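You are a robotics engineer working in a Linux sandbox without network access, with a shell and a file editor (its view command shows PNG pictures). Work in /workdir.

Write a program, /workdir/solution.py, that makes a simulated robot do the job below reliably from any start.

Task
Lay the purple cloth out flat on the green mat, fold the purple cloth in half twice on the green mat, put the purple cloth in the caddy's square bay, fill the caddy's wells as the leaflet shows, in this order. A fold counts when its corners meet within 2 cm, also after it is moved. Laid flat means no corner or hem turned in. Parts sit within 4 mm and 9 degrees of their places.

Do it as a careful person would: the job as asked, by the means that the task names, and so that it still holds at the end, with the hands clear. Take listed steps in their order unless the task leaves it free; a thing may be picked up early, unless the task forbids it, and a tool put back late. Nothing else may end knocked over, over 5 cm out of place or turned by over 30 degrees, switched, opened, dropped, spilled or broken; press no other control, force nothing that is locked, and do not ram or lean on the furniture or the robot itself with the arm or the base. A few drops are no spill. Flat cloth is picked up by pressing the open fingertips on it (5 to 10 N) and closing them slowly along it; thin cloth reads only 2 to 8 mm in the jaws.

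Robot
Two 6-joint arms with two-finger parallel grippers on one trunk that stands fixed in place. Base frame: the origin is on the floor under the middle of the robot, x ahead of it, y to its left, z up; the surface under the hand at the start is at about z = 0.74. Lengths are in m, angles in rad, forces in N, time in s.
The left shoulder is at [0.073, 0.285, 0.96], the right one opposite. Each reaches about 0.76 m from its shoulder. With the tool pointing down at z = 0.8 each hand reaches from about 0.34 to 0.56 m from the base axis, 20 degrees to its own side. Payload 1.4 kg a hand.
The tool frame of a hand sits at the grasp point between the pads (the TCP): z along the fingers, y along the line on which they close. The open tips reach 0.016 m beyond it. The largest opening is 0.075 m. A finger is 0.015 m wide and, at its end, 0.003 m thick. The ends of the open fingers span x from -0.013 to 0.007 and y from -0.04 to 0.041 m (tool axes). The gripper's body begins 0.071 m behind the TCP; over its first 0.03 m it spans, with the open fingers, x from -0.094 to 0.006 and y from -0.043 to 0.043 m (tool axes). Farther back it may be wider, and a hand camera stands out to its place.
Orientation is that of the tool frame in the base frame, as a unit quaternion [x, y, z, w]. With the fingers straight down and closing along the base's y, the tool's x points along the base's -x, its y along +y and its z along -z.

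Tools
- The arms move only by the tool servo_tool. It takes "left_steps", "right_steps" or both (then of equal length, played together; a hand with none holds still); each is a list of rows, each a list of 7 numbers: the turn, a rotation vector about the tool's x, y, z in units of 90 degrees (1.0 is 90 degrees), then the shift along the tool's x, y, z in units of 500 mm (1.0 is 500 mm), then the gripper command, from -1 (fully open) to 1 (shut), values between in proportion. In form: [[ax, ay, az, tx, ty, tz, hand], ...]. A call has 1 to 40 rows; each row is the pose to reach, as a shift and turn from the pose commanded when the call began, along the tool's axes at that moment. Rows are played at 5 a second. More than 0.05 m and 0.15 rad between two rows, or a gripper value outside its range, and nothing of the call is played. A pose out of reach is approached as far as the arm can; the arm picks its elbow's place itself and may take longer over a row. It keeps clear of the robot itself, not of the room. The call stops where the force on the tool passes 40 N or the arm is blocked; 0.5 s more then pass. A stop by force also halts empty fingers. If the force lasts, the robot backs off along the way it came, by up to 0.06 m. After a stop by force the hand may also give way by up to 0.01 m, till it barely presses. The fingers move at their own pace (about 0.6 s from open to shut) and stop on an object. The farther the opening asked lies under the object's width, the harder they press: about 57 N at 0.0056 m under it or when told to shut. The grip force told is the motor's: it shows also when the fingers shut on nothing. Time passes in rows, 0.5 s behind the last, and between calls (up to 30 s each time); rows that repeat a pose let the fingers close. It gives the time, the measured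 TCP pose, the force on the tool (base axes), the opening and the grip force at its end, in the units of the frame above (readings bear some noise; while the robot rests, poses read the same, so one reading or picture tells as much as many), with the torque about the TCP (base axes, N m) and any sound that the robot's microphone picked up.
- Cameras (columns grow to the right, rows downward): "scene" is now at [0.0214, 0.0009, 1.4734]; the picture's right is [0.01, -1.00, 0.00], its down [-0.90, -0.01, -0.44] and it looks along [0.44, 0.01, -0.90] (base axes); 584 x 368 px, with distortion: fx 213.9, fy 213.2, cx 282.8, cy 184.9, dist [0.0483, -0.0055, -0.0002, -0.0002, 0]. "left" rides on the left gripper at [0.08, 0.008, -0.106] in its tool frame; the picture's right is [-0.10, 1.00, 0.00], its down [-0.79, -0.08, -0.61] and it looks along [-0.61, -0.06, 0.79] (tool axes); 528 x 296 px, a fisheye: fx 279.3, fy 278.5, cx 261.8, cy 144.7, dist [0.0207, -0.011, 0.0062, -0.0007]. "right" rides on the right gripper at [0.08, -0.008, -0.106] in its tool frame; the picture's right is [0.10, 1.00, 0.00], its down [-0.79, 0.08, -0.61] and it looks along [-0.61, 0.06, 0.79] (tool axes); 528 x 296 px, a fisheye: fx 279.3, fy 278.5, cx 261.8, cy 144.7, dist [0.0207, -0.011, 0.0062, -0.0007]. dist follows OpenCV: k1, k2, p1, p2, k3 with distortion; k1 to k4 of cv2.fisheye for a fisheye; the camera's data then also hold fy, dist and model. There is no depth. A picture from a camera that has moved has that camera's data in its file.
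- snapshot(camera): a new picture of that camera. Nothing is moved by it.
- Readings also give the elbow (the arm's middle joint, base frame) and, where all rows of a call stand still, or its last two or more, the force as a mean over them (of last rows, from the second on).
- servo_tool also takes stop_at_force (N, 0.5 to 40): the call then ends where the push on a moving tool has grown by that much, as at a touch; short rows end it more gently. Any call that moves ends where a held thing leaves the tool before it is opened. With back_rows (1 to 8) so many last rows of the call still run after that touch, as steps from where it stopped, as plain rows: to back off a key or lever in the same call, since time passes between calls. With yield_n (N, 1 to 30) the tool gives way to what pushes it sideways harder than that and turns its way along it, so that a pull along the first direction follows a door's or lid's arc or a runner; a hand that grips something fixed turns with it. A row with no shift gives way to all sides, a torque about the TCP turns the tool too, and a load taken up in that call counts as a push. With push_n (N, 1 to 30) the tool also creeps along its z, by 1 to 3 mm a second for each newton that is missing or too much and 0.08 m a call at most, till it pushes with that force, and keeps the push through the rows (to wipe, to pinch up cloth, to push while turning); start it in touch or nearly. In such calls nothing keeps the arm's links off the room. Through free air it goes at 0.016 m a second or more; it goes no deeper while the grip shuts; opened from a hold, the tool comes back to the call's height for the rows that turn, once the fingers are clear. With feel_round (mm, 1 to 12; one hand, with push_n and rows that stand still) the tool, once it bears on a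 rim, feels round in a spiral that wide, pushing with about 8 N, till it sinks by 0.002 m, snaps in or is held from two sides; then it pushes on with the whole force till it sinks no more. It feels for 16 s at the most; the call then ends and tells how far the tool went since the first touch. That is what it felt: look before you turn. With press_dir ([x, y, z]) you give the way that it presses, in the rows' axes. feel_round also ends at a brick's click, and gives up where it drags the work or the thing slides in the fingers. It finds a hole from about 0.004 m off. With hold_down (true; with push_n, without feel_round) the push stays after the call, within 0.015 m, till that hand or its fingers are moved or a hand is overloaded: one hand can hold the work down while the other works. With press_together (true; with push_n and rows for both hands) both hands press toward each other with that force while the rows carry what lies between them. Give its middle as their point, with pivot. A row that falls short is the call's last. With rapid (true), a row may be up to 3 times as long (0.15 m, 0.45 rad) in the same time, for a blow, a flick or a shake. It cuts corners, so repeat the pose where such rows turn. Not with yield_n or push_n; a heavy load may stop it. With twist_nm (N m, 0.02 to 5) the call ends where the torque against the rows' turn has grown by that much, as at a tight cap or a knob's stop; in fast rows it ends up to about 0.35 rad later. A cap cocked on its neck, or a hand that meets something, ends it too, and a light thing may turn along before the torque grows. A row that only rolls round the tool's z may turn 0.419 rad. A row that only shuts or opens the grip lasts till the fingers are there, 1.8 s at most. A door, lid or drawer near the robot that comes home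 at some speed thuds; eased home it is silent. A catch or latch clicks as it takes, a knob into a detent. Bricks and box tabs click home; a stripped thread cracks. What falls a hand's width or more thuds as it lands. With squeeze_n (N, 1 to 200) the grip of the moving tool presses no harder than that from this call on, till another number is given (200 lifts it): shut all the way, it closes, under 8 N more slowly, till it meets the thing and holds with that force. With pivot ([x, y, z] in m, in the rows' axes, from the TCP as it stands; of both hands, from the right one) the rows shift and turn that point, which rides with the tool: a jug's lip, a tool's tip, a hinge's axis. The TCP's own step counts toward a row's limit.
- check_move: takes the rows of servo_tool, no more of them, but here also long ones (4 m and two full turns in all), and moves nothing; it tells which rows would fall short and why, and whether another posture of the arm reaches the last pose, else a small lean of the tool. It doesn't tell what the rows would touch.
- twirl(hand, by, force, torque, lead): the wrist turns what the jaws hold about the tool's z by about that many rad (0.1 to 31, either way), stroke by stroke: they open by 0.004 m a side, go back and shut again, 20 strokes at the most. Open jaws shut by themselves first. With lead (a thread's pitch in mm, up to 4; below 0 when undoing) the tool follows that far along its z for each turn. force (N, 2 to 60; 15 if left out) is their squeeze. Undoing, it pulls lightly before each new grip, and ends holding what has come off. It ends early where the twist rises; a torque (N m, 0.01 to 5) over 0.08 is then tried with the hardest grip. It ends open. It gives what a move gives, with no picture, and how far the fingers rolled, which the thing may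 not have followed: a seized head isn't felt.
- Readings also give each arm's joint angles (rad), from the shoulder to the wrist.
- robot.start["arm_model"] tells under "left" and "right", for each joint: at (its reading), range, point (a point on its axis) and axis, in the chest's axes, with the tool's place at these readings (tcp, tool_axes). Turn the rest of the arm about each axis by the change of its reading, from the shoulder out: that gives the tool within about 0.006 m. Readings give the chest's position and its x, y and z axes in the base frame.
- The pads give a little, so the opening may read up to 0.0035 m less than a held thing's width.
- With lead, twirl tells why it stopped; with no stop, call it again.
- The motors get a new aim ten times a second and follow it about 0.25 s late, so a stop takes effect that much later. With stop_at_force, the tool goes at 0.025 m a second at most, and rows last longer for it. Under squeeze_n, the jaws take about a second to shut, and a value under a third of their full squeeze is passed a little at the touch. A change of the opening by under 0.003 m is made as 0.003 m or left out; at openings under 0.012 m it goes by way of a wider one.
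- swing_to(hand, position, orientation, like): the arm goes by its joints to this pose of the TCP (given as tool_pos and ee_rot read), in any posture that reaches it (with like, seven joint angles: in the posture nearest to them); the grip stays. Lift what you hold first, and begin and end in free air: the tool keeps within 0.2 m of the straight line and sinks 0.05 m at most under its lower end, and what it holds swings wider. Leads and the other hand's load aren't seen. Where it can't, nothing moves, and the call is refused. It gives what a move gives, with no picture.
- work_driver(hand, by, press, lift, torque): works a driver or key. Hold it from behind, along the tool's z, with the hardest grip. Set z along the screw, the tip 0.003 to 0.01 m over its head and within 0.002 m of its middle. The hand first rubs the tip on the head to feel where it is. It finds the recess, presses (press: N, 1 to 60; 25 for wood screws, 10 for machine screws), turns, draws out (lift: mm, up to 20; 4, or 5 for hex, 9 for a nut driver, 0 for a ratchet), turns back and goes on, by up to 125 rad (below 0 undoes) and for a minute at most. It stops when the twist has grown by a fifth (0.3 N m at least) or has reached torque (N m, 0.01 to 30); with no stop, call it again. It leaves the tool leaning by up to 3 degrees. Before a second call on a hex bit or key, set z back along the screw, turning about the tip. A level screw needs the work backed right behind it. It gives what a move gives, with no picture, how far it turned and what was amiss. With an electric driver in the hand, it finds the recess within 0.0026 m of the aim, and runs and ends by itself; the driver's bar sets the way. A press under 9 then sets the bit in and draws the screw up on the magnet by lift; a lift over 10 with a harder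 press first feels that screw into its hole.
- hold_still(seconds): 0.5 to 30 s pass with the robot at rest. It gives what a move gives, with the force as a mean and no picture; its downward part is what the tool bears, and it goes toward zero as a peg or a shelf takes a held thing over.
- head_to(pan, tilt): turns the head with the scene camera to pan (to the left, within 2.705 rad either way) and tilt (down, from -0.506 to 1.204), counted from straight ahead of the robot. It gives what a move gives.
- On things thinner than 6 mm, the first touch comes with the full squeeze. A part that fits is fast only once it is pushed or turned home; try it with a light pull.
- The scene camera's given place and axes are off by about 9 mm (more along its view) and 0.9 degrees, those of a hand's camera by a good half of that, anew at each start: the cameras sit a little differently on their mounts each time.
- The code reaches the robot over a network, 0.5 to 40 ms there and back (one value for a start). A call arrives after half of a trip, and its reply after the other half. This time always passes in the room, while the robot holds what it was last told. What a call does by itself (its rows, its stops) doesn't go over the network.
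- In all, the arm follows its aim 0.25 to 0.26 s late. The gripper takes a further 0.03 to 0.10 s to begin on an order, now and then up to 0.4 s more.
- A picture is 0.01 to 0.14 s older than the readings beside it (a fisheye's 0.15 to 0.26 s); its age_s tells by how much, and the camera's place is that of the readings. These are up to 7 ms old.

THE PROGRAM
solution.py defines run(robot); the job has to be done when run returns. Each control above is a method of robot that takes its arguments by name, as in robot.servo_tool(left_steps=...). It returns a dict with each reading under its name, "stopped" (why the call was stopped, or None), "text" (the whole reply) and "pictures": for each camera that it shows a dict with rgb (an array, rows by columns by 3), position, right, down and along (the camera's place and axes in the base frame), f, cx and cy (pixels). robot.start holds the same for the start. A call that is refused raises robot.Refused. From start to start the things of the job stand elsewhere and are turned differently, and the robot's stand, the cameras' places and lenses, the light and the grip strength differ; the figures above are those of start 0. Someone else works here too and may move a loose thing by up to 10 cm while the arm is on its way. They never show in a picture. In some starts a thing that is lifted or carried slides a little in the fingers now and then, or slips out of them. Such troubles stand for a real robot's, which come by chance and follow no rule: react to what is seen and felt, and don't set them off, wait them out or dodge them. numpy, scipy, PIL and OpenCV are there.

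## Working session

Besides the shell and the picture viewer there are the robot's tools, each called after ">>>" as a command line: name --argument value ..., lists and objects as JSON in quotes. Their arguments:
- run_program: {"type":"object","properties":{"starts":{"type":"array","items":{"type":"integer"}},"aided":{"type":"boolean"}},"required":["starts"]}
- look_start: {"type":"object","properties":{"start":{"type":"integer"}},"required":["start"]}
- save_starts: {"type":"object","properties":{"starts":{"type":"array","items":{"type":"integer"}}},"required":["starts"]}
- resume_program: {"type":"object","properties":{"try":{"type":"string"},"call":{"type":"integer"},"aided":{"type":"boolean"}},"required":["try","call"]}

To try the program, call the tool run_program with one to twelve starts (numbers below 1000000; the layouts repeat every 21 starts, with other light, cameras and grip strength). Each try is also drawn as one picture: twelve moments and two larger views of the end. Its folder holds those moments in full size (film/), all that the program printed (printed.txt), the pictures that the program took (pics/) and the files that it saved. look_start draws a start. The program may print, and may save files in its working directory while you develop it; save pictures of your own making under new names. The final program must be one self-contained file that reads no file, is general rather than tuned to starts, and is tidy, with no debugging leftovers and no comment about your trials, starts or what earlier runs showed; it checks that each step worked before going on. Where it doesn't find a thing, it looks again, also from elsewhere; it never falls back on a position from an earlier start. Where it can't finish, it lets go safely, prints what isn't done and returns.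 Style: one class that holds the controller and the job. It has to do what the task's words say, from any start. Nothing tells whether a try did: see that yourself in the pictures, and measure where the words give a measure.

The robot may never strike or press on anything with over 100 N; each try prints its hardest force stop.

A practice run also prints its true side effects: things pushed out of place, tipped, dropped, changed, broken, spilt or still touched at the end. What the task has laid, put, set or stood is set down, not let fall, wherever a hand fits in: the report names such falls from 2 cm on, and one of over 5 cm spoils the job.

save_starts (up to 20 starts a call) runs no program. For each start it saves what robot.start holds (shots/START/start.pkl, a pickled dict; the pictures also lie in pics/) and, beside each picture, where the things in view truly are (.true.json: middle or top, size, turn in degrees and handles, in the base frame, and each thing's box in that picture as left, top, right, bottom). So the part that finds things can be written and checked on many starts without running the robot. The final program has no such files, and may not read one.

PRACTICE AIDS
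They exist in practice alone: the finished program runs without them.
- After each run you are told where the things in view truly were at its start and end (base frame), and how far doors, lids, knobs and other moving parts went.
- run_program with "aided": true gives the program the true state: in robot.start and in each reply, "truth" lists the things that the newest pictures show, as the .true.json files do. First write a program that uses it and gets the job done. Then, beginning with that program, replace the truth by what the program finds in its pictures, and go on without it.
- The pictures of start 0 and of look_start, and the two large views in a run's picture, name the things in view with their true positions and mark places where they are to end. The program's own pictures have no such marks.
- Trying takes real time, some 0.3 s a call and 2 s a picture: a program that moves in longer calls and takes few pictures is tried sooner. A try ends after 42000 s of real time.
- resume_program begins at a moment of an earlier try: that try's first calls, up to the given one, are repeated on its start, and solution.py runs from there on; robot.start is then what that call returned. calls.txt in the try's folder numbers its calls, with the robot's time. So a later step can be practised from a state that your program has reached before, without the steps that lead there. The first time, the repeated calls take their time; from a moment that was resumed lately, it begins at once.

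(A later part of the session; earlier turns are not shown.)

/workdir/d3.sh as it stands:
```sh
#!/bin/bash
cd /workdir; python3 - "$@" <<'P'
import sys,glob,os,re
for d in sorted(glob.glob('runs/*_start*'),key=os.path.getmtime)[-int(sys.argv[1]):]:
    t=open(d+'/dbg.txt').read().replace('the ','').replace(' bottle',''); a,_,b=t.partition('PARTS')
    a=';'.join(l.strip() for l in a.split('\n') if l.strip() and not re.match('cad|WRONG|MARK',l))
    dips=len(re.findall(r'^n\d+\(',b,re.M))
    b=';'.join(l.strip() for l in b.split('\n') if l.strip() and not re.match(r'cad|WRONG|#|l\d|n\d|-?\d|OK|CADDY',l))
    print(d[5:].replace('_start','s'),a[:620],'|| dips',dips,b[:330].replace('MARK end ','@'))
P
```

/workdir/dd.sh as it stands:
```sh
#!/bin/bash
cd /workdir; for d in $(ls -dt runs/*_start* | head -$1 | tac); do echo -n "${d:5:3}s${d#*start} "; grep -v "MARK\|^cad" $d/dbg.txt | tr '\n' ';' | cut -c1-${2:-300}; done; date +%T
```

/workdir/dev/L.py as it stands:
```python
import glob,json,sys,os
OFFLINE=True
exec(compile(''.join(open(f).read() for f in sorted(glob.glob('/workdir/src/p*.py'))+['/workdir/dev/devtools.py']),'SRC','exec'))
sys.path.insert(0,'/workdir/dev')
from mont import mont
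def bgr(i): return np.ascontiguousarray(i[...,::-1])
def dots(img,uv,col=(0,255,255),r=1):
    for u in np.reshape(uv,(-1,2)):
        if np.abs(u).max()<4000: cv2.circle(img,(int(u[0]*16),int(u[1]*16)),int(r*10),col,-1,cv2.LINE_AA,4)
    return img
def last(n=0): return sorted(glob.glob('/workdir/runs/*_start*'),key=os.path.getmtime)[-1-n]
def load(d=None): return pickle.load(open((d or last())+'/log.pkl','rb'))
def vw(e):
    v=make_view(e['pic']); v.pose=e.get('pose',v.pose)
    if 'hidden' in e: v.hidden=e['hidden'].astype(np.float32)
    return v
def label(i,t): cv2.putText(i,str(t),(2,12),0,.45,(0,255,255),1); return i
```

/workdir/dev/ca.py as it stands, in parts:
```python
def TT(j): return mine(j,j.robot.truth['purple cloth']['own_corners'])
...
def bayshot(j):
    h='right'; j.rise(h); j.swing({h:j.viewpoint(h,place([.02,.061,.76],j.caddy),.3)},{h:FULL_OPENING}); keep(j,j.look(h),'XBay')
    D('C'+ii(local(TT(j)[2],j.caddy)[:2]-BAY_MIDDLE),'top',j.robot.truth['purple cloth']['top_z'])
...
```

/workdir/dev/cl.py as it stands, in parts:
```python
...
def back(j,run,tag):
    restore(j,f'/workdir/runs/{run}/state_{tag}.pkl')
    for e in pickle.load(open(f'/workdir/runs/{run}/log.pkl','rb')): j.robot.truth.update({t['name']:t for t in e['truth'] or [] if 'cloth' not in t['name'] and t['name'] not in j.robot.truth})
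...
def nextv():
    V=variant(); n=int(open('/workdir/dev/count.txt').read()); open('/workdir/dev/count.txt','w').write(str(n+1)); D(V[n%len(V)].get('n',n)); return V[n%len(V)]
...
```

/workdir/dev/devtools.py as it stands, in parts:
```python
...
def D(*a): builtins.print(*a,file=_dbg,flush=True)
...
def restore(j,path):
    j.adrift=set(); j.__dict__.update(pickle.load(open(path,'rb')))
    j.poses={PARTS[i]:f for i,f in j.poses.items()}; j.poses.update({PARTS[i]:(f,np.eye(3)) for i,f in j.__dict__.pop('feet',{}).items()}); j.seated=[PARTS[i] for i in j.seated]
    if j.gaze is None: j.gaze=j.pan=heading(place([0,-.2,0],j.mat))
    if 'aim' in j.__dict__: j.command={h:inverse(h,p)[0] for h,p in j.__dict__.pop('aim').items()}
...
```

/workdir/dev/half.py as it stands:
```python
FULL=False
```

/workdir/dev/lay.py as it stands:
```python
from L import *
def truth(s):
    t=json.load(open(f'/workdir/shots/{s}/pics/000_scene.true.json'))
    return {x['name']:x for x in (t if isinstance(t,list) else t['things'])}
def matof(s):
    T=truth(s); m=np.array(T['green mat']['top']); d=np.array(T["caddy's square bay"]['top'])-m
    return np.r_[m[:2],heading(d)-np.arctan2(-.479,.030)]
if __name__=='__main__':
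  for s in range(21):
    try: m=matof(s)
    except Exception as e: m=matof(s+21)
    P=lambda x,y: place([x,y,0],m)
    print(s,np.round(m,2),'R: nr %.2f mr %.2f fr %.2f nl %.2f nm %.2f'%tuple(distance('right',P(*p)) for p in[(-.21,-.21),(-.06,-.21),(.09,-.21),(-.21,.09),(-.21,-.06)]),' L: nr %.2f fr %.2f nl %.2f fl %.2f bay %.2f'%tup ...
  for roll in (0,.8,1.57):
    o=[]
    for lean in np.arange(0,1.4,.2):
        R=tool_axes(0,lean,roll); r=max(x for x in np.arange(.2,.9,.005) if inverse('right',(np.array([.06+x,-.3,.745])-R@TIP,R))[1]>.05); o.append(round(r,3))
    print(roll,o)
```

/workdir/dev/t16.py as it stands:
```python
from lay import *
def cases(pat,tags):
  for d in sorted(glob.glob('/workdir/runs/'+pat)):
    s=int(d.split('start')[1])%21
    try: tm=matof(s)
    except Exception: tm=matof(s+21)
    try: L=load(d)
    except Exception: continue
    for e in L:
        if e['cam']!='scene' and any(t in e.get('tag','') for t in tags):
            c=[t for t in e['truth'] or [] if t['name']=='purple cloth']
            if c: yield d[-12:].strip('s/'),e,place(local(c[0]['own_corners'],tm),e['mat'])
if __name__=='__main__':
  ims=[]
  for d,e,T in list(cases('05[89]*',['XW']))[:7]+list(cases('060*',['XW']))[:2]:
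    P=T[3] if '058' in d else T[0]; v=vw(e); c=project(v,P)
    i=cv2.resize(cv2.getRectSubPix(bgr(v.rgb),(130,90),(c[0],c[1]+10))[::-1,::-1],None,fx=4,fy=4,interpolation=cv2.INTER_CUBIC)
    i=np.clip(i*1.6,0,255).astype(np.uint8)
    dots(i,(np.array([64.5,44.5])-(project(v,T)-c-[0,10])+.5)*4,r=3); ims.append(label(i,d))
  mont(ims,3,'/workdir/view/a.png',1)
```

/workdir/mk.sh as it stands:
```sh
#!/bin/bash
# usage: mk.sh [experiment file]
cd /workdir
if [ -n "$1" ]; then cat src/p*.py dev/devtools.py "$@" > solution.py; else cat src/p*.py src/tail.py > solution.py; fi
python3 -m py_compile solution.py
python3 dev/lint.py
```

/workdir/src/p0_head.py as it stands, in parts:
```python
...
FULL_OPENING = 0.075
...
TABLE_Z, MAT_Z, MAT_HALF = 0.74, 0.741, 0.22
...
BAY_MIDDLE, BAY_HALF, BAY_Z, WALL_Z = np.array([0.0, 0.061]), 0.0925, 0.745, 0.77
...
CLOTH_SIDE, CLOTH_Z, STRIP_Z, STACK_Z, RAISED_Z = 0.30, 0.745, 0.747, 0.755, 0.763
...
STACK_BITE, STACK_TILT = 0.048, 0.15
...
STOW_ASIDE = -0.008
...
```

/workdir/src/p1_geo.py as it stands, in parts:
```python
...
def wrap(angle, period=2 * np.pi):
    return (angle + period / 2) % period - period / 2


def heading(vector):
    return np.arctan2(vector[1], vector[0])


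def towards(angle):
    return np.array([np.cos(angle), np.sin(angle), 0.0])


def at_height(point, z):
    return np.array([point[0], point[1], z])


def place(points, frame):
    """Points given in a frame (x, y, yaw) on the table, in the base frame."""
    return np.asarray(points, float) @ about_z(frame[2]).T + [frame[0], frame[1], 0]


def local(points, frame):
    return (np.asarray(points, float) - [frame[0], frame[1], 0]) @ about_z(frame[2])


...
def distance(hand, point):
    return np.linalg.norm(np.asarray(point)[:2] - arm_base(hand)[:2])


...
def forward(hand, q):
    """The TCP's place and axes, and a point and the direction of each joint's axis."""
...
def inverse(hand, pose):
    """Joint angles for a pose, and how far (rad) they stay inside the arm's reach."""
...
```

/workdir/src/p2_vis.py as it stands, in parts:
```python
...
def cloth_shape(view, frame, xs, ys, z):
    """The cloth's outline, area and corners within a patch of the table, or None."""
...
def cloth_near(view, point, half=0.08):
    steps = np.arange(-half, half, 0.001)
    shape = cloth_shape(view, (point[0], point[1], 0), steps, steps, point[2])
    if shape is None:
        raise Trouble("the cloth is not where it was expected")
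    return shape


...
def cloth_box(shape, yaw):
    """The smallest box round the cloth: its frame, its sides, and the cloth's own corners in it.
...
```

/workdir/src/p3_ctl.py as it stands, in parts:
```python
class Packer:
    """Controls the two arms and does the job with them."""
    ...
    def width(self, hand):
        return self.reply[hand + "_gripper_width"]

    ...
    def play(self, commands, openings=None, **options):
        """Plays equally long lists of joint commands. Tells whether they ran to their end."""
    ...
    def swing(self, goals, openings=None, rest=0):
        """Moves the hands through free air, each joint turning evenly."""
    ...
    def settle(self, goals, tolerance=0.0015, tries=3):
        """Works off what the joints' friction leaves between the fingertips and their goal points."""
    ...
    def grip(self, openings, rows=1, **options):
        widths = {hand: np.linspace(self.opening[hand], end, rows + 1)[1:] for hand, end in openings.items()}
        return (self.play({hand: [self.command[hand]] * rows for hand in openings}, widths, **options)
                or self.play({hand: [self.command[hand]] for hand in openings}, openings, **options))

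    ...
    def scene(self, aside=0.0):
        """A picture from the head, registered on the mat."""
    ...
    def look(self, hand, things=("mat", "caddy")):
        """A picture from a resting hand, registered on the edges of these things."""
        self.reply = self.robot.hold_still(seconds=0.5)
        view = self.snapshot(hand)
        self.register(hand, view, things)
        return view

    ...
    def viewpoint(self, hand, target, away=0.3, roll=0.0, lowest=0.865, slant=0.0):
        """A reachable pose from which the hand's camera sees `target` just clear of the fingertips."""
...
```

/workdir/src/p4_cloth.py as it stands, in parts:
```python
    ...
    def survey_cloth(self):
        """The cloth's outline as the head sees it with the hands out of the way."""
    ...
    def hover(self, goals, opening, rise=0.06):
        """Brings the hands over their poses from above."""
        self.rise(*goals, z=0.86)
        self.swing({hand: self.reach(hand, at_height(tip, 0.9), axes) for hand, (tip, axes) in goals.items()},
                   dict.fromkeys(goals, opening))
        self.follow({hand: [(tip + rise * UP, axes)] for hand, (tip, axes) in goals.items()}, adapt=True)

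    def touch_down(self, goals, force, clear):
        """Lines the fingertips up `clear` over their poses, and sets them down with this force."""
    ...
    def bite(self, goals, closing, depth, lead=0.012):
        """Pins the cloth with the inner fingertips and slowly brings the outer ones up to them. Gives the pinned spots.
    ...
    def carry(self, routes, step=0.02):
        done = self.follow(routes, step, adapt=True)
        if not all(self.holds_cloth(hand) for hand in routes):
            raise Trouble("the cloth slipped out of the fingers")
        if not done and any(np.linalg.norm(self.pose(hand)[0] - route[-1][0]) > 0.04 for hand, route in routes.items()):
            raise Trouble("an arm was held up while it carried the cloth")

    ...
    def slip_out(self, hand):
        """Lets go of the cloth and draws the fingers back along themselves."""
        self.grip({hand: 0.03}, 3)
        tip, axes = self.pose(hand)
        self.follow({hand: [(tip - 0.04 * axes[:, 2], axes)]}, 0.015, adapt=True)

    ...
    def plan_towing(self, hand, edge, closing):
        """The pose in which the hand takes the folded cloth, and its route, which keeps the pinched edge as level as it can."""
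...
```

>>> run_program --starts '[120,106]' --aided true

```text
start 120: the program ran to its end; ended at 633 s after 398 calls; force stops 0; side effects: none; picture: runs/158_start120/film.png
truly, at the start (base frame, m): purple cloth middle [0.52, 0.054, 0.749], its own corners [[0.604, -0.013, 0.762], [0.348, 0.118, 0.766], [0.402, 0.103, 0.748], [0.69, 0.069, 0.743]], 43% lying open; green mat top [0.606, 0.336, 0.741], turned -97.0 degrees; caddy's square bay top [0.577, -0.143, 0.745], turned -97.0 degrees; wax tin middle [0.334, -0.17, 0.76], turned -175.0 degrees; chrome paste tin middle [0.393, -0.343, 0.76], turned -31.0 degrees; alloy polish bottle middle [0.401, -0.262, 0.782], turned 119.0 degrees; touch-up paint bottle middle [0.326, -0.303, 0.77], turned -99.0 degrees; visor spray bottle middle [0.313, -0.243, 0.785], turned 140.0 degrees; saddle soap bottle middle [0.358, -0.074, 0.78], turned 42.0 degrees; spoke brush middle [0.417, -0.145, 0.777], turned -44.0 degrees; caddy middle [0.57, -0.203, 0.755], turned -97.0 degrees
truly, at the end (base frame, m):

start 106: the program ran to its end; ended at 543 s after 358 calls; force stops 0; side effects: none; picture: runs/158_start106/film.png
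truly, at the start (base frame, m): purple cloth middle [0.424, -0.208, 0.749], its own corners [[0.522, -0.254, 0.762], [0.242, -0.185, 0.766], [0.299, -0.187, 0.748], [0.587, -0.154, 0.743]], 43% lying open; green mat top [0.443, 0.086, 0.741], turned -84.0 degrees; caddy's square bay top [0.526, -0.386, 0.745], turned -84.0 degrees; wax tin middle [0.265, -0.42, 0.76], turned 27.0 degrees; chrome paste tin middle [0.364, -0.424, 0.76], turned 151.0 degrees; alloy polish bottle middle [0.278, -0.541, 0.782], turned 158.0 degrees; touch-up paint bottle middle [0.348, -0.5, 0.77], turned -160.0 degrees; visor spray bottle middle [0.312, -0.651, 0.785], turned 32.0 degrees; saddle soap bottle middle [0.374, -0.335, 0.78], turned 28.0 degrees; spoke brush middle [0.405, -0.608, 0.777], turned 71.0 degrees; caddy middle [0.532, -0.446, 0.755], turned -84.0 degrees
truly, at the end (base frame, m):
```

```bash
cd /workdir && ./d3.sh 2
```

```text
158s106 n3.2;s2.9;@77 open 1.0 s288;w3.8/3.8;@107 A-9/12 B-3/7;w7.5;@138 A-6/7 B-2/7 D6/2 M13;w11.6;r-0.3;@162 A-15/-3 B-7/-4 D-3/-7 M15;C(-63 66) top 0.78 || dips 7 MARK parts 165 t 268;@353 A-15/-3 B-7/-4 D-3/-7 M15;@353 t 538
158s120 n3.1;s2.7;@78 open 1.0 s296;w3.9/3.5;@113 A4/9 B0/5;w4.3;tow153(-22 -136)-2deg;@154 A6/14 B2/4 D4/9 M15;w11.3;r-0.7;@178 A-3/17 B-3/1 D-9/6 M17;C(-84 35) top 0.79 || dips 7 MARK parts 181 t 298;wax tin does not stand in its well;MOVED wax t (167 -91) 0;fingers missed chrome paste tin;MOVED chrom (-35 16) 0;@393 A-4/16 B-4/1 D-9/6 M16;@393 t 627
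```

>>> run_program --starts '[105,108,111,112,114,117,118,122,123,124,109,113]' --aided true

```text
start 105: the program ran to its end; ended at 631 s after 395 calls; force stops 0; side effects: none; picture: runs/159_start105/film.png
truly, at the start (base frame, m): purple cloth middle [0.394, -0.103, 0.749], its own corners [[0.497, -0.137, 0.762], [0.211, -0.103, 0.766], [0.267, -0.099, 0.748], [0.549, -0.03, 0.743]], 43% lying open; green mat top [0.376, 0.191, 0.741], turned -77.0 degrees; caddy's square bay top [0.517, -0.268, 0.745], turned -77.0 degrees; wax tin middle [0.315, -0.39, 0.76], turned 96.0 degrees; chrome paste tin middle [0.383, -0.455, 0.76], turned -109.0 degrees; alloy polish bottle middle [0.378, -0.337, 0.782], turned -143.0 degrees; touch-up paint bottle middle [0.245, -0.412, 0.77], turned -130.0 degrees; visor spray bottle middle [0.303, -0.475, 0.785], turned 6.0 degrees; saddle soap bottle middle [0.279, -0.33, 0.78], turned 141.0 degrees; spoke brush middle [0.24, -0.201, 0.777], turned -31.0 degrees
truly, at the end (base frame, m):

start 108: the program ran to its end; ended at 595 s after 375 calls; force stops 0; side effects: none; picture: runs/159_start108/film.png
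truly, at the start (base frame, m): purple cloth middle [0.547, 0.027, 0.749], its own corners [[0.631, -0.041, 0.762], [0.375, 0.091, 0.766], [0.43, 0.075, 0.748], [0.718, 0.041, 0.743]], 43% lying open; green mat top [0.633, 0.309, 0.741], turned -97.0 degrees; caddy's square bay top [0.605, -0.17, 0.745], turned -97.0 degrees; wax tin middle [0.457, -0.186, 0.76], turned -97.0 degrees; chrome paste tin middle [0.376, -0.358, 0.76], turned -109.0 degrees; alloy polish bottle middle [0.419, -0.284, 0.782], turned -168.0 degrees; touch-up paint bottle middle [0.451, -0.083, 0.77], turned -45.0 degrees; visor spray bottle middle [0.367, -0.117, 0.785], turned 2.0 degrees; saddle soap bottle middle [0.354, -0.186, 0.78], turned 33.0 degrees; spoke brush middle [0.329, -0.271, 0.777], turned 82.0 degrees
truly, at the end (base frame, m):

start 111: the program ran to its end; ended at 625 s after 368 calls; force stops 0; side effects: none; picture: runs/159_start111/film.png
truly, at the start (base frame, m): purple cloth middle [0.402, -0.211, 0.749], its own corners [[0.491, -0.272, 0.762], [0.225, -0.161, 0.766], [0.281, -0.172, 0.748], [0.571, -0.183, 0.743]], 43% lying open; green mat top [0.465, 0.076, 0.741], turned -92.0 degrees; caddy's square bay top [0.475, -0.403, 0.745], turned -92.0 degrees; wax tin middle [0.285, -0.437, 0.76], turned 117.0 degrees; chrome paste tin middle [0.298, -0.593, 0.76], turned 167.0 degrees; alloy polish bottle middle [0.216, -0.639, 0.782], turned -40.0 degrees; touch-up paint bottle middle [0.237, -0.309, 0.77], turned 69.0 degrees; visor spray bottle middle [0.25, -0.529, 0.785], turned 114.0 degrees; saddle soap bottle middle [0.312, -0.524, 0.78], turned -96.0 degrees; spoke brush middle [0.217, -0.38, 0.777], turned -76.0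 degrees; caddy middle [0.473, -0.464, 0.755], turned -92.0 degrees
truly, at the end (base frame, m):

start 112: the program ran to its end; ended at 609 s after 389 calls; force stops 0; side effects: none; picture: runs/159_start112/film.png
truly, at the start (base frame, m): purple cloth middle [0.459, 0.081, 0.749], its own corners [[0.562, 0.047, 0.762], [0.276, 0.081, 0.766], [0.332, 0.086, 0.748], [0.614, 0.154, 0.743]], 43% lying open; green mat top [0.442, 0.375, 0.741], turned -77.0 degrees; caddy's square bay top [0.582, -0.084, 0.745], turned -77.0 degrees; wax tin middle [0.43, -0.119, 0.76], turned -78.0 degrees; chrome paste tin middle [0.496, -0.331, 0.76], turned -81.0 degrees; alloy polish bottle middle [0.392, -0.057, 0.782], turned 8.0 degrees; touch-up paint bottle middle [0.318, -0.111, 0.77], turned 51.0 degrees; visor spray bottle middle [0.422, -0.281, 0.785], turned -30.0 degrees; saddle soap bottle middle [0.37, -0.153, 0.78], turned 107.0 degrees; spoke brush middle [0.39, -0.361, 0.777], turned -106.0 degrees; caddy middle [0.596, -0.143, 0.755], turned -77.0 degrees
truly, at the end (base frame, m):

start 114: the program ran to its end; ended at 879 s after 548 calls; force stops 0; side effects: none; picture: runs/159_start114/film.png
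truly, at the start (base frame, m): purple cloth middle [0.444, 0.077, 0.749], its own corners [[0.552, 0.077, 0.762], [0.27, 0.02, 0.766], [0.322, 0.042, 0.748], [0.568, 0.195, 0.743]], 43% lying open; green mat top [0.335, 0.351, 0.741], turned -58.0 degrees; caddy's square bay top [0.612, -0.041, 0.745], turned -58.0 degrees; wax tin middle [0.456, -0.142, 0.76], turned 160.0 degrees; chrome paste tin middle [0.543, -0.28, 0.76], turned -63.0 degrees; alloy polish bottle middle [0.486, -0.214, 0.782], turned 154.0 degrees; touch-up paint bottle middle [0.546, -0.206, 0.77], turned -146.0 degrees; visor spray bottle middle [0.487, -0.337, 0.785], turned -43.0 degrees; saddle soap bottle middle [0.374, -0.101, 0.78], turned -163.0 degrees; spoke brush middle [0.415, -0.217, 0.777], turned 168.0 degrees
truly, at the end (base frame, m):

start 117: the program ran to its end; ended at 555 s after 357 calls; force stops 0; side effects: none; picture: runs/159_start117/film.png
truly, at the start (base frame, m): purple cloth middle [0.425, -0.22, 0.749], its own corners [[0.515, -0.279, 0.762], [0.247, -0.174, 0.766], [0.303, -0.184, 0.748], [0.593, -0.188, 0.743]], 43% lying open; green mat top [0.481, 0.069, 0.741], turned -91.0 degrees; caddy's square bay top [0.502, -0.41, 0.745], turned -91.0 degrees; wax tin middle [0.354, -0.432, 0.76], turned -89.0 degrees; chrome paste tin middle [0.328, -0.62, 0.76], turned 100.0 degrees; alloy polish bottle middle [0.352, -0.337, 0.782], turned -26.0 degrees; touch-up paint bottle middle [0.353, -0.501, 0.77], turned -58.0 degrees; visor spray bottle middle [0.259, -0.597, 0.785], turned 107.0 degrees; saddle soap bottle middle [0.26, -0.447, 0.78], turned 88.0 degrees; spoke brush middle [0.245, -0.385, 0.777], turned -16.0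 degrees; caddy middle [0.501, -0.471, 0.755], turned -91.0 degrees
truly, at the end (base frame, m):

start 118: the program ran to its end; ended at 623 s after 400 calls; force stops 0; side effects: none; picture: runs/159_start118/film.png
truly, at the start (base frame, m): purple cloth middle [0.466, -0.228, 0.749], its own corners [[0.565, -0.271, 0.762], [0.284, -0.21, 0.766], [0.341, -0.211, 0.748], [0.628, -0.17, 0.744]], 42% lying open; green mat top [0.499, 0.062, 0.741], turned -82.0 degrees; caddy's square bay top [0.593, -0.408, 0.745], turned -82.0 degrees; wax tin middle [0.367, -0.499, 0.76], turned 136.0 degrees; chrome paste tin middle [0.439, -0.627, 0.76], turned 69.0 degrees; alloy polish bottle middle [0.345, -0.366, 0.782], turned -81.0 degrees; touch-up paint bottle middle [0.451, -0.516, 0.77], turned -21.0 degrees; visor spray bottle middle [0.41, -0.563, 0.785], turned -87.0 degrees; saddle soap bottle middle [0.43, -0.404, 0.78], turned 171.0 degrees; spoke brush middle [0.334, -0.569, 0.777], turned 102.0 degrees; caddy middle [0.601, -0.469, 0.755], turned -82.0 degrees
truly, at the end (base frame, m):

start 122: the program ran to its end; ended at 615 s after 379 calls; force stops 1, the hardest at 40 N; side effects: none; picture: runs/159_start122/film.png
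truly, at the start (base frame, m): purple cloth middle [0.489, 0.094, 0.749], its own corners [[0.573, 0.027, 0.762], [0.317, 0.157, 0.766], [0.371, 0.142, 0.748], [0.659, 0.109, 0.743]], 43% lying open; green mat top [0.574, 0.376, 0.741], turned -97.0 degrees; caddy's square bay top [0.547, -0.103, 0.745], turned -97.0 degrees; wax tin middle [0.394, -0.046, 0.76], turned 115.0 degrees; chrome paste tin middle [0.305, -0.215, 0.76], turned 105.0 degrees; alloy polish bottle middle [0.362, -0.145, 0.782], turned 16.0 degrees; touch-up paint bottle middle [0.297, -0.124, 0.77], turned 53.0 degrees; visor spray bottle middle [0.376, -0.301, 0.785], turned -156.0 degrees; saddle soap bottle middle [0.306, -0.041, 0.78], turned -69.0 degrees; spoke brush middle [0.387, -0.24, 0.777], turned -69.0 degrees; caddy middle [0.54, -0.163, 0.755], turned -97.0 degrees
truly, at the end (base frame, m):

start 123: the program ran to its end; ended at 557 s after 371 calls; force stops 0; side effects: none; picture: runs/159_start123/film.png
truly, at the start (base frame, m): purple cloth middle [0.411, -0.176, 0.749], its own corners [[0.506, -0.225, 0.762], [0.229, -0.147, 0.766], [0.286, -0.151, 0.748], [0.575, -0.127, 0.743]], 43% lying open; green mat top [0.439, 0.118, 0.741], turned -85.0 degrees; caddy's square bay top [0.506, -0.357, 0.745], turned -85.0 degrees; wax tin middle [0.338, -0.324, 0.76], turned -78.0 degrees; chrome paste tin middle [0.366, -0.425, 0.76], turned -81.0 degrees; alloy polish bottle middle [0.304, -0.437, 0.782], turned -162.0 degrees; touch-up paint bottle middle [0.307, -0.499, 0.77], turned 21.0 degrees; visor spray bottle middle [0.368, -0.494, 0.785], turned -38.0 degrees; saddle soap bottle middle [0.232, -0.352, 0.78], turned 24.0 degrees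; spoke brush middle [0.323, -0.564, 0.777], turned 166.0 degrees; caddy middle [0.511, -0.418, 0.755], turned -85.0 degrees
truly, at the end (base frame, m):

start 124: the program ran to its end; ended at 340 s after 218 calls; force stops 0; side effects: none; picture: runs/159_start124/film.png
truly, at the start (base frame, m): purple cloth middle [0.477, 0.059, 0.749], its own corners [[0.584, 0.065, 0.762], [0.306, -0.009, 0.766], [0.357, 0.016, 0.748], [0.594, 0.184, 0.743]], 43% lying open; green mat top [0.352, 0.326, 0.741], turned -55.0 degrees; caddy's square bay top [0.651, -0.049, 0.745], turned -55.0 degrees; wax tin middle [0.549, -0.165, 0.76], turned -64.0 degrees; chrome paste tin middle [0.569, -0.356, 0.76], turned 127.0 degrees; alloy polish bottle middle [0.506, -0.255, 0.782], turned -2.0 degrees; touch-up paint bottle middle [0.423, -0.13, 0.77], turned 67.0 degrees; visor spray bottle middle [0.578, -0.227, 0.785], turned 84.0 degrees; saddle soap bottle middle [0.474, -0.201, 0.78], turned 53.0 degrees; spoke brush middle [0.474, -0.079, 0.777], turned 132.0 degrees
truly, at the end (base frame, m):

start 109: the program ran to its end; ended at 811 s after 488 calls; force stops 0; side effects: none; picture: runs/159_start109/film.png
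truly, at the start (base frame, m): purple cloth middle [0.485, 0.067, 0.749], its own corners [[0.561, -0.01, 0.762], [0.322, 0.151, 0.766], [0.375, 0.129, 0.748], [0.656, 0.061, 0.743]], 43% lying open; green mat top [0.604, 0.336, 0.741], turned -104.0 degrees; caddy's square bay top [0.519, -0.136, 0.745], turned -104.0 degrees; wax tin middle [0.35, -0.135, 0.76], turned 37.0 degrees; chrome paste tin middle [0.296, -0.302, 0.76], turned -45.0 degrees; alloy polish bottle middle [0.336, -0.237, 0.782], turned -118.0 degrees; touch-up paint bottle middle [0.283, -0.121, 0.77], turned 80.0 degrees; visor spray bottle middle [0.225, -0.309, 0.785], turned 80.0 degrees; saddle soap bottle middle [0.289, -0.025, 0.78], turned -131.0 degrees; spoke brush middle [0.202, -0.25, 0.777], turned 137.0 degrees; caddy middle [0.504, -0.195, 0.755], turned -104.0 degrees
truly, at the end (base frame, m):

start 113: the program ran to its end; ended at 325 s after 199 calls; force stops 0; side effects: none; picture: runs/159_start113/film.png
truly, at the start (base frame, m): purple cloth middle [0.429, 0.107, 0.749], its own corners [[0.517, 0.046, 0.762], [0.253, 0.159, 0.766], [0.308, 0.148, 0.748], [0.598, 0.133, 0.743]], 43% lying open; green mat top [0.495, 0.394, 0.741], turned -93.0 degrees; caddy's square bay top [0.5, -0.085, 0.745], turned -93.0 degrees; wax tin middle [0.306, -0.125, 0.76], turned 164.0 degrees; chrome paste tin middle [0.352, -0.001, 0.76], turned 111.0 degrees; alloy polish bottle middle [0.244, -0.031, 0.782], turned 36.0 degrees; touch-up paint bottle middle [0.243, -0.194, 0.77], turned -21.0 degrees; visor spray bottle middle [0.348, -0.193, 0.785], turned 21.0 degrees; saddle soap bottle middle [0.261, -0.256, 0.78], turned -136.0 degrees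; spoke brush middle [0.338, -0.313, 0.777], turned -81.0 degrees; caddy middle [0.496, -0.146, 0.755], turned -93.0 degrees
truly, at the end (base frame, m):
```

```bash
cd /workdir && ./d3.sh 12; cat dev/t66.py
```

```text
159s113 n3.3;s2.6;@76 open 1.0 s290;w4.0/5.0;@107 A-1/14 B0/8;w4.6;tow158(-9 -146)-4deg;@144 A-3/8 B3/6 D5/7 M9;w12.9;r-0.7;@166 ODD(187 128)0.70 A-17/-13 B-2/-10 D-11/-18 M21;no free hem of cloth is to be seen;no free hem of cloth is to be seen;no free hem of cloth is to be seen;no free hem of cloth is to be seen;no free hem of cloth is to be seen;no free hem of cloth is to be seen;no free hem of cloth is to be seen;EXC Trouble('cloth could not be laid flat') ['experiment:2170', 'pack_cloth:1678', 'lay_flat:1669'] || dips 0 
159s124 n7.8;s2.6;@74 open 1.0 s289;w4.7;@89 open 0.97 s287 NOTFLAT;w3.9/3.8;@122 A9/6 B-3/6;w6.2;tow173(-18 -166)-3deg;@161 A-14/10 B-3/6 D2/11 M17;w13.0;r-0.5;@185 ODD(188 151)0.76 A-10/16 B0/8 D-1/2 M19;no free hem of cloth is to be seen;no free hem of cloth is to be seen;no free hem of cloth is to be seen;no free hem of cloth is to be seen;no free hem of cloth is to be seen;no free hem of cloth is to be seen;no free hem of cloth is to be seen;EXC Trouble('cloth could not be laid flat') ['experiment:2170', 'pack_cloth:1678', 'lay_flat:1669'] || dips 0 
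159s123 n7.8;s2.7;@79 open 1.0 s285;w3.9/3.5;@110 A5/12 B-8/3;w5.9;tow40(-3 -30)1deg;@150 A4/9 B-6/3 D3/4 M12;w10.9;r-0.3;@172 A2/-10 B-3/-16 D8/-13 M16;C(-78 67) top 0.781 || dips 7 MARK parts 175 t 276;@366 A2/-10 B-3/-16 D8/-13 M16;@366 t 551
159s108 n6.2;s2.9;@78 open 0.98 s291;w4.0/3.8;@111 A4/8 B3/3;w6.8;tow153(-14 -132)-2deg;@148 A7/5 B3/3 D-1/-6 M14;w12.0;r-0.6;@175 A-2/10 B-1/9 D-5/0 M10;C(-86 45) top 0.783 || dips 7 MARK parts 178 t 289;wax tin does not stand in its well;MOVED wax t (70 -104) 0;@370 A-3/10 B-1/9 D-5/0 M10;@370 t 590
159s117 n4.0;s3.6;@77 open 1.0 s289;w3.9/3.6;@106 A6/8 B-2/3;w8.5;@136 A6/0 B-2/3 D3/-4 M9;w12.2;r-0.3;@157 A27/36 B-6/-4 D5/0 M52;C(-77 53) top 0.782 || dips 7 MARK parts 160 t 267;@352 A27/36 B-6/-4 D5/0 M52;@352 t 549
159s112 n6.5;s3.0;@79 open 0.98 s291;w3.7;@95 open 0.96 s287;w4.0/4.3;@130 A-13/13 B-3/5;w8.0;tow163(-1 -149)-5deg;@167 A-3/7 B-3/2 D10/-4 M17;w10.5;r-0.5;@189 A-11/-15 B-5/-19 D-3/-26 M26;C(-76 71) top 0.782 || dips 7 MARK parts 192 t 306;@384 A-12/-15 B-5/-19 D-2/-25 M25;@384 t 604
159s111 n7.5;s4.8;s2.7;@80 open 1.0 s286;w2.4/3.7;@111 A0/7 B-2/3;w4.8;@146 A0/6 B-3/-1 D-2/-5 M11;w11.2;r-0.3;@167 A-8/-15 B-4/-30 D-9/-28 M30;C(-73 73) top 0.782 || dips 4 MARK parts 170 t 272;hand has no way to move touch-up paint;hand has no way to move touch-up paint;hand has no way to move touch-up paint;hand has no way to move spoke brush;hand has no way to move spoke brush;touch-up paint is not where it was seen;hand has no way to move touch-up paint;hand has no way to move touch-up paint;ha
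159s122 n7.3;s3.0;@76 open 0.99 s293;!88 3r force on tool passe;w4.0/3.7;@115 A25/9 B5/6;w6.4;tow158(-12 -152)-4deg;@153 A4/4 B6/5 D-1/6 M8;w10.9;r-0.7;@178 A1/20 B1/3 D-11/-1 M24;C(-88 37) top 0.784 || dips 7 MARK parts 181 t 313;@374 A1/20 B1/3 D-13/-3 M27;@374 t 609
159s118 n3.5;s3.7;@76 open 1.0 s291;w3.9/3.9;@106 A4/9 B0/5;w4.1;@137 A0/16 B-2/5 D5/15 M16;w12.6;r-0.4;@160 A-8/-6 B-5/0 D-2/-10 M10;C(-81 48) top 0.793 || dips 7 MARK parts 163 t 274;!350 3r held thing left too;@395 A-10/-4 B-6/0 D-4/-9 M11;@395 t 618
159s105 n4.4;s2.7;@77 open 0.97 s285 NOTFLAT;w5.7/4.0;@102 open 1.0 s290;w2.9/6.5;@132 A0/12 B1/4;w6.3;tow97(-15 -94)-0deg;@171 A-17/6 B0/5 D2/11 M20;w11.0;r-0.3;@194 A-13/-11 B1/-1 D-3/0 M17;C(-76 58) top 0.781 || dips 7 MARK parts 197 t 335;@390 A-13/-11 B2/0 D-3/0 M19;@390 t 626
159s114 n9.0;s2.6;@77 open 0.97 s287;w3.5;@92 open 0.95 s278 NOTFLAT;w3.8/4.3;@124 A5/8 B6/2;w6.7;tow173(-18 -159)-2deg;@163 A-1/4 B5/2 D5/0 M7;w9.9;r-0.5;@184 A-1/-18 B7/-18 D6/-22 M23;C(-73 78) top 0.782 || dips 7 MARK parts 187 t 315;!231 7r held thing left too;chrome paste tin slipped out of fingers;MOVED chrom (-34 -13) 0;aside;MOVED touch (-211 219) 0;@543 A-3/-18 B5/-19 D5/-22 M23;@543 t 874
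159s109 n6.6;s2.6;@79 open 0.98 s286 NOTFLAT;w4.0/3.7;@109 open 1.0 s293;w4.0/4.3;@141 A6/10 B1/6;w6.9;tow153(-29 -151)-0deg;@181 A-9/6 B1/6 D4/12 M14;w11.8;r-0.7;@203 A-18/-3 B-7/4 D-14/3 M18;C(-69 46) top 0.783 || dips 7 MARK parts 206 t 352;!221 16r held thing left to;wax tin slipped out of fingers;MOVED wax t (75 -109) 35;aside;fingers missed wax tin;aside;MOVED wax t (-54 346) 0;!412 5r held thing left too;visor spray slipped out of fingers;MOVED visor (6 -14) 0;saddle soap does not stand in its well;MOVED saddl (250 -306) 0;@483 A-18/-3 B-7/
from t16 import *
ims=[]
for d,e,T in cases(sys.argv[1],['XBay']):
    v=vw(e); P=project(v,grid(e['caddy'],np.arange(.12,-.12,-.0008),np.arange(.19,-.05,-.0008),.76)).astype(np.float32)
    i=cv2.remap(np.clip(bgr(e['pic']['rgb'])*1.5,0,255).astype(np.uint8),P[...,0],P[...,1],1)
    ims.append(label(i,d[-3:]))
mont(ims,int(sys.argv[2]),'/workdir/view/a.png',float(sys.argv[3]))
```

```bash
cd /workdir && python3 dev/t66.py '15[89]_*' 6 0.7; cat > dev/e62.py <<'E'
def disp(j,tag,absolute=False):
    j.scene(); T=local(TT(j),j.mat); d=(T-j.T0)[:,:2]; d=d if absolute else d-d[2]
    D(tag,*[n+'%d/%d'%tuple(np.round(1e3*v)) for n,v in zip('ABCD',d) if absolute or n!='C'])
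def stow2(self,shape,V):
    stack, size, _ = cloth_box(shape, self.mat[2]); hand='right'
    edge = place([0, -size[1] / 2, STACK_Z], stack)
    self.swing({hand: self.viewpoint(hand, edge, 0.28)}, {hand: FULL_OPENING})
    seen = cloth_box(cloth_near(self.look(hand), at_height(stack, STACK_Z), 0.15), stack[2])[2]
    edge, closing = seen[0] + (0.5 + STOW_ASIDE / 0.15) * (seen[3] - seen[0]), heading(seen[3] - seen[0]) + np.pi / 2
    pose, route = self.plan_towing(hand, edge, closing)
    if 'under' in V:
        axes=pose[1]; o=V.get('open',.045); way=towards(closing); y=axes[:,1]*np.sign(axes[:,1]@way)
        low=at_height(edge,MAT_Z+.005*abs(axes[2,0])+.002)
        p=(low-.012*way+o/2*y,axes)
        self.hover({hand:p},o); self.touch_down({hand:p},V.get('force',4.),.018)
        point,ax,_=forward(hand,self.command[hand]); n=6; push=(.012+V['under'])*way
        self.play({hand:[inverse(hand,(point+push*(i+1)/n,ax))[0] for i in range(n)]})
        disp(self,'under',True); self.look(hand)
        sh=np.r_[np.linspace(0,1,7),1]
        self.play({hand:[inverse(hand,(point+push-s*(o/2-.004)*y*[V.get('back',1),V.get('back',1),.7],ax))[0] for s in sh]},{hand:o*(1-sh)},squeeze_n=20)
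        self.grip({hand:0.},squeeze_n=200); pinned=self.pose(hand)[0]
    else:
        self.hover({hand: pose}, FULL_OPENING)
        pinned = self.bite({hand: pose}, closing, STACK_BITE,V.get('lead',.012))[hand]
    disp(self,'w%.1f'%(1e3*self.width(hand)),True); self.look(hand)
    self.carry({hand: [(at_height(pinned, 0.765), pose[1])] + route}, 0.015)
    self.settle({hand: route[-1][0]}, 0.003, 1)
    disp(self,'towed'); self.look(hand)
    self.slip_out(hand)
def experiment(j):
    V=nextv(); back(j,*V['at']); globals().update({k:v for k,v in V.items() if k.isupper()})
    s=j.survey_cloth(); j.T0=local(TT(j),j.mat); stow2(j,s,V); j.survey_cloth(); disp(j,'END'); bayshot(j)
E
./mk.sh dev/cl.py dev/pa.py dev/ca.py dev/half.py dev/e62.py; cat > dev/variant.txt <<'E'
[dict(at=('159_start111',146),**v) for v in (dict(n='cur'),dict(n='shallow',STACK_BITE=.028),dict(n='tilt.5',STACK_BITE=.028,STACK_TILT=.5),dict(n='scoop',STACK_BITE=.02,STACK_TILT=.9,under=.02))]
E
echo 0 > dev/count.txt
```

```text
(no output)
```

View /workdir/view/a.png

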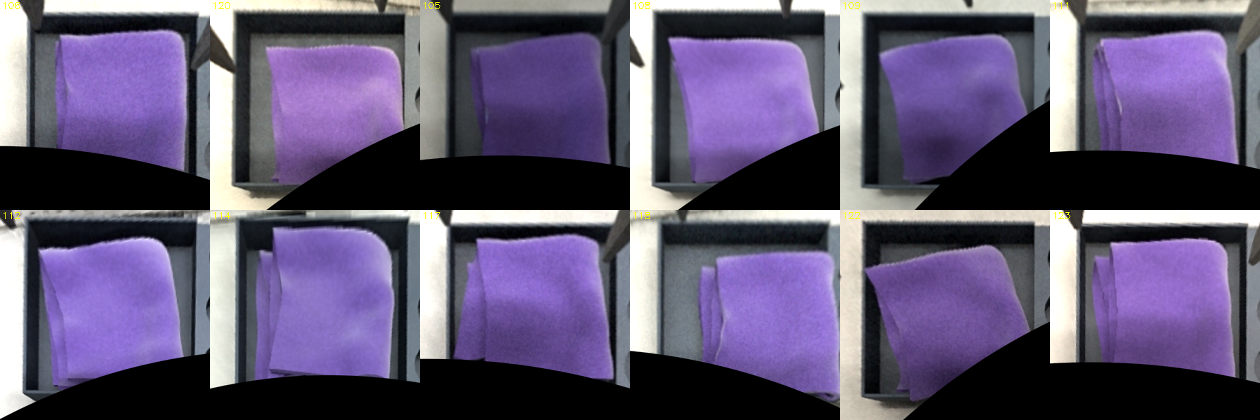

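>>> resume_program --try "159_start111" --call 146 --aided true

```text
start 111: the program ran to its end; ended at 283 s after 41 calls; force stops 0; side effects: none; picture: runs/160_start111/film.png
truly, at the start (base frame, m): purple cloth middle [0.402, -0.211, 0.749], its own corners [[0.491, -0.272, 0.762], [0.225, -0.161, 0.766], [0.281, -0.172, 0.748], [0.571, -0.183, 0.743]], 43% lying open; green mat top [0.465, 0.076, 0.741], turned -92.0 degrees; caddy's square bay top [0.475, -0.403, 0.745], turned -92.0 degrees; wax tin middle [0.285, -0.437, 0.76], turned 117.0 degrees; chrome paste tin middle [0.298, -0.593, 0.76], turned 167.0 degrees; alloy polish bottle middle [0.216, -0.639, 0.782], turned -40.0 degrees; touch-up paint bottle middle [0.237, -0.309, 0.77], turned 69.0 degrees; visor spray bottle middle [0.25, -0.529, 0.785], turned 114.0 degrees; saddle soap bottle middle [0.312, -0.524, 0.78], turned -96.0 degrees; spoke brush middle [0.217, -0.38, 0.777], turned -76.0 degrees; caddy middle [0.473, -0.464, 0.755], turned -92.0 degrees
truly, at the end (base frame, m):
```

>>> resume_program --try "159_start111" --call 146 --aided true

```text
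start 111: the program ran to its end; ended at 281 s after 40 calls; force stops 0; side effects: none; picture: runs/161_start111/film.png
truly, at the start (base frame, m): purple cloth middle [0.402, -0.211, 0.749], its own corners [[0.491, -0.272, 0.762], [0.225, -0.161, 0.766], [0.281, -0.172, 0.748], [0.571, -0.183, 0.743]], 43% lying open; green mat top [0.465, 0.076, 0.741], turned -92.0 degrees; caddy's square bay top [0.475, -0.403, 0.745], turned -92.0 degrees; wax tin middle [0.285, -0.437, 0.76], turned 117.0 degrees; chrome paste tin middle [0.298, -0.593, 0.76], turned 167.0 degrees; alloy polish bottle middle [0.216, -0.639, 0.782], turned -40.0 degrees; touch-up paint bottle middle [0.237, -0.309, 0.77], turned 69.0 degrees; visor spray bottle middle [0.25, -0.529, 0.785], turned 114.0 degrees; saddle soap bottle middle [0.312, -0.524, 0.78], turned -96.0 degrees; spoke brush middle [0.217, -0.38, 0.777], turned -76.0 degrees; caddy middle [0.473, -0.464, 0.755], turned -92.0 degrees
truly, at the end (base frame, m):
```

>>> resume_program --try "159_start111" --call 146 --aided true

```text
start 111: the program ran to its end; ended at 285 s after 45 calls; force stops 1, the hardest at 40 N; side effects: none; picture: runs/162_start111/film.png
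truly, at the start (base frame, m): purple cloth middle [0.402, -0.211, 0.749], its own corners [[0.491, -0.272, 0.762], [0.225, -0.161, 0.766], [0.281, -0.172, 0.748], [0.571, -0.183, 0.743]], 43% lying open; green mat top [0.465, 0.076, 0.741], turned -92.0 degrees; caddy's square bay top [0.475, -0.403, 0.745], turned -92.0 degrees; wax tin middle [0.285, -0.437, 0.76], turned 117.0 degrees; chrome paste tin middle [0.298, -0.593, 0.76], turned 167.0 degrees; alloy polish bottle middle [0.216, -0.639, 0.782], turned -40.0 degrees; touch-up paint bottle middle [0.237, -0.309, 0.77], turned 69.0 degrees; visor spray bottle middle [0.25, -0.529, 0.785], turned 114.0 degrees; saddle soap bottle middle [0.312, -0.524, 0.78], turned -96.0 degrees; spoke brush middle [0.217, -0.38, 0.777], turned -76.0 degrees; caddy middle [0.473, -0.464, 0.755], turned -92.0 degrees
truly, at the end (base frame, m):
```

>>> resume_program --try "159_start111" --call 146 --aided true

```text
start 111: the program ran to its end; ended at 247 s after 11 calls; force stops 0; side effects: none; picture: runs/163_start111/film.png
truly, at the start (base frame, m): purple cloth middle [0.402, -0.211, 0.749], its own corners [[0.491, -0.272, 0.762], [0.225, -0.161, 0.766], [0.281, -0.172, 0.748], [0.571, -0.183, 0.743]], 43% lying open; green mat top [0.465, 0.076, 0.741], turned -92.0 degrees; caddy's square bay top [0.475, -0.403, 0.745], turned -92.0 degrees; wax tin middle [0.285, -0.437, 0.76], turned 117.0 degrees; chrome paste tin middle [0.298, -0.593, 0.76], turned 167.0 degrees; alloy polish bottle middle [0.216, -0.639, 0.782], turned -40.0 degrees; touch-up paint bottle middle [0.237, -0.309, 0.77], turned 69.0 degrees; visor spray bottle middle [0.25, -0.529, 0.785], turned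 114.0 degrees; saddle soap bottle middle [0.312, -0.524, 0.78], turned -96.0 degrees; spoke brush middle [0.217, -0.38, 0.777], turned -76.0 degrees; caddy middle [0.473, -0.464, 0.755], turned -92.0 degrees
truly, at the end (base frame, m):
```

```bash
cd /workdir && ./dd.sh 4 400
```

```text
160s111 cur;@2 A0/6 B-3/-1 D-2/-5 M11;w11.2 A-2/4 B0/1 C0/0 D-2/5;towed A-2/-13 B2/-23 D-2/-14;@32 A-2/-7 B0/-24 D-4/-20 M24;END A-1/-13 B3/-23 D-2/-15;C(-72 71) top 0.782;
161s111 shallow;@2 A0/6 B-3/-1 D-2/-5 M11;w8.2 A-3/-2 B-1/0 C0/0 D-5/-6;towed A1/-1 B0/0 D3/-2;@31 A1/5 B-3/-1 D2/-7 M12;END A1/-1 B0/0 D3/-2;C(-72 61) top 0.778;
162s111 tilt.5;@2 A0/6 B-3/-1 D-2/-5 M11;!16 3r force on tool passe;w8.2 A-1/1 B-1/1 C0/0 D-4/-3;towed A1/-1 B1/-2 D3/-7;@36 A1/6 B-2/-2 D2/-11 M17;END A1/0 B1/-1 D3/-6;C(-76 64) top 0.78;
163s111 scoop;@2 A0/6 B-3/-1 D-2/-5 M11;EXC Trouble('the right hand has no pose with enough room') ['experiment:2188', 'stow2:2166', 'plan_towing:1633', 'choose:836'];
22:29:46
```

```bash
cd /workdir && sed -n '/^def towing_track/,/^def tool_axes/p' src/p1_geo.py; cat > dev/t77.py <<'E'
from lay import *
import re
def job(d,n):
    j=Packer.__new__(Packer); j.held={}; j.gaze=1; restore(j,f'{d}/state_{n}.pkl'); return j
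def stacks(pat):
  for d in sorted(glob.glob('/workdir/runs/'+pat),key=lambda d:int(d.split('start')[1])%21):
    for e in load(d):
        if e.get('tag')=='Xc2':
            j=job(d,e['n']); s=cloth_shape(vw(e),j.mat,np.arange(-0.36,0.36,0.002),np.arange(-0.72,0.4,0.002),CLOTH_Z); yield d,j,s; break
if __name__=='__main__':
  for d,j,s in stacks(sys.argv[1]):
    st,size,_=cloth_box(s,j.mat[2]); edge=place([0,-size[1]/2,STACK_Z],st); cl=st[2]+np.pi/2
    bay=np.r_[place(at_height(BAY_MIDDLE+[STOW_ASIDE,0],0),j.caddy)[:2],j.caddy[2]]
    try: pose,route=j.plan_towing('right',edge,cl)
    except Trouble: print(d[-3:],'no'); continue
    P=local([r[0] for r in route],bay); y=route[-1][1][:,1]
    print(d[-3:],int(d[-3:])%21,'d%.2f'%distance('right',bay),'start %.0f %.0f yaw %.0f'%(*1e3*P[0,:2],np.degrees(st[2]-bay[2])),'xmax %.0f end %.0f %.0f'%(1e3*P[:,0].max(),*1e3*P[-1,:2]),'endyaw %.0f'%np.degrees(wrap(heading(y)-bay[2]-np.pi/2,np.pi)),'lean %.2f %.2f'%(np.arccos(-pose[1][2,2]),max(np.arccos(-r[1][2,2]) for r in route)))
E
cd dev && python3 t77.py '15[89]_*'
```

```text
def towing_track(start, trailing, end, oversteer):
    """Stations (x, y, heading of the tail) for towing the folded cloth down the y axis so that it arrives straight."""
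    head, track = at_height(start, 0), []
    tail = head + TOWED_LENGTH * towards(trailing)
    for y in np.linspace(start[1], end[1], 16)[1:]:
        most = 0.8 * abs(head[1] - y)
        head = np.array([np.clip(end[0] - oversteer * (tail[0] - end[0]), head[0] - most, head[0] + most), y, 0])
        tail = head + TOWED_LENGTH * unit(tail - head)
        track.append((head[0], y, heading(tail - head)))
    return track


def tool_axes(facing, lean=0.0, roll=0.0):
105 0 d0.46 start 1 410 yaw 4 xmax 11 end 0 -41 endyaw 0 lean 0.43 0.47
106 1 d0.47 start -52 536 yaw -0 xmax 16 end 0 -41 endyaw 0 lean 0.43 0.47
108 3 d0.54 start -106 316 yaw -3 xmax 19 end 2 -41 endyaw 1 lean 0.81 0.83
109 4 d0.48 start -99 318 yaw 3 xmax 24 end 1 -41 endyaw 9 lean 0.86 0.89
111 6 d0.42 start -60 532 yaw -0 xmax 20 end 0 -41 endyaw 0 lean 0.38 0.43
112 7 d0.56 start -60 310 yaw -5 xmax 20 end 1 -41 endyaw 1 lean 0.57 0.67
113 8 d0.48 start -91 314 yaw -4 xmax 20 end 1 -41 endyaw 2 lean 0.71 0.75
114 9 d0.61 start -5 323 yaw -16 xmax 0 end 0 -41 endyaw -9 lean 0.57 0.64
117 12 d0.44 start -71 542 yaw -8 xmax 24 end 0 -41 endyaw 0 lean 0.38 0.43
118 13 d0.54 start -62 535 yaw -0 xmax 21 end 0 -41 endyaw 0 lean 0.43 0.49
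120 15 d0.54 start -102 321 yaw -3 xmax 22 end 1 -41 endyaw 9 lean 0.81 0.84
122 17 d0.52 start -89 312 yaw -4 xmax 19 end 1 -41 endyaw 16 lean 0.81 0.86
123 18 d0.44 start -54 517 yaw -6 xmax 17 end 0 -41 endyaw 0 lean 0.38 0.43
124 19 d0.64 start -15 320 yaw -14 xmax 0 end 0 -41 endyaw -15 lean 0.57 0.79
```

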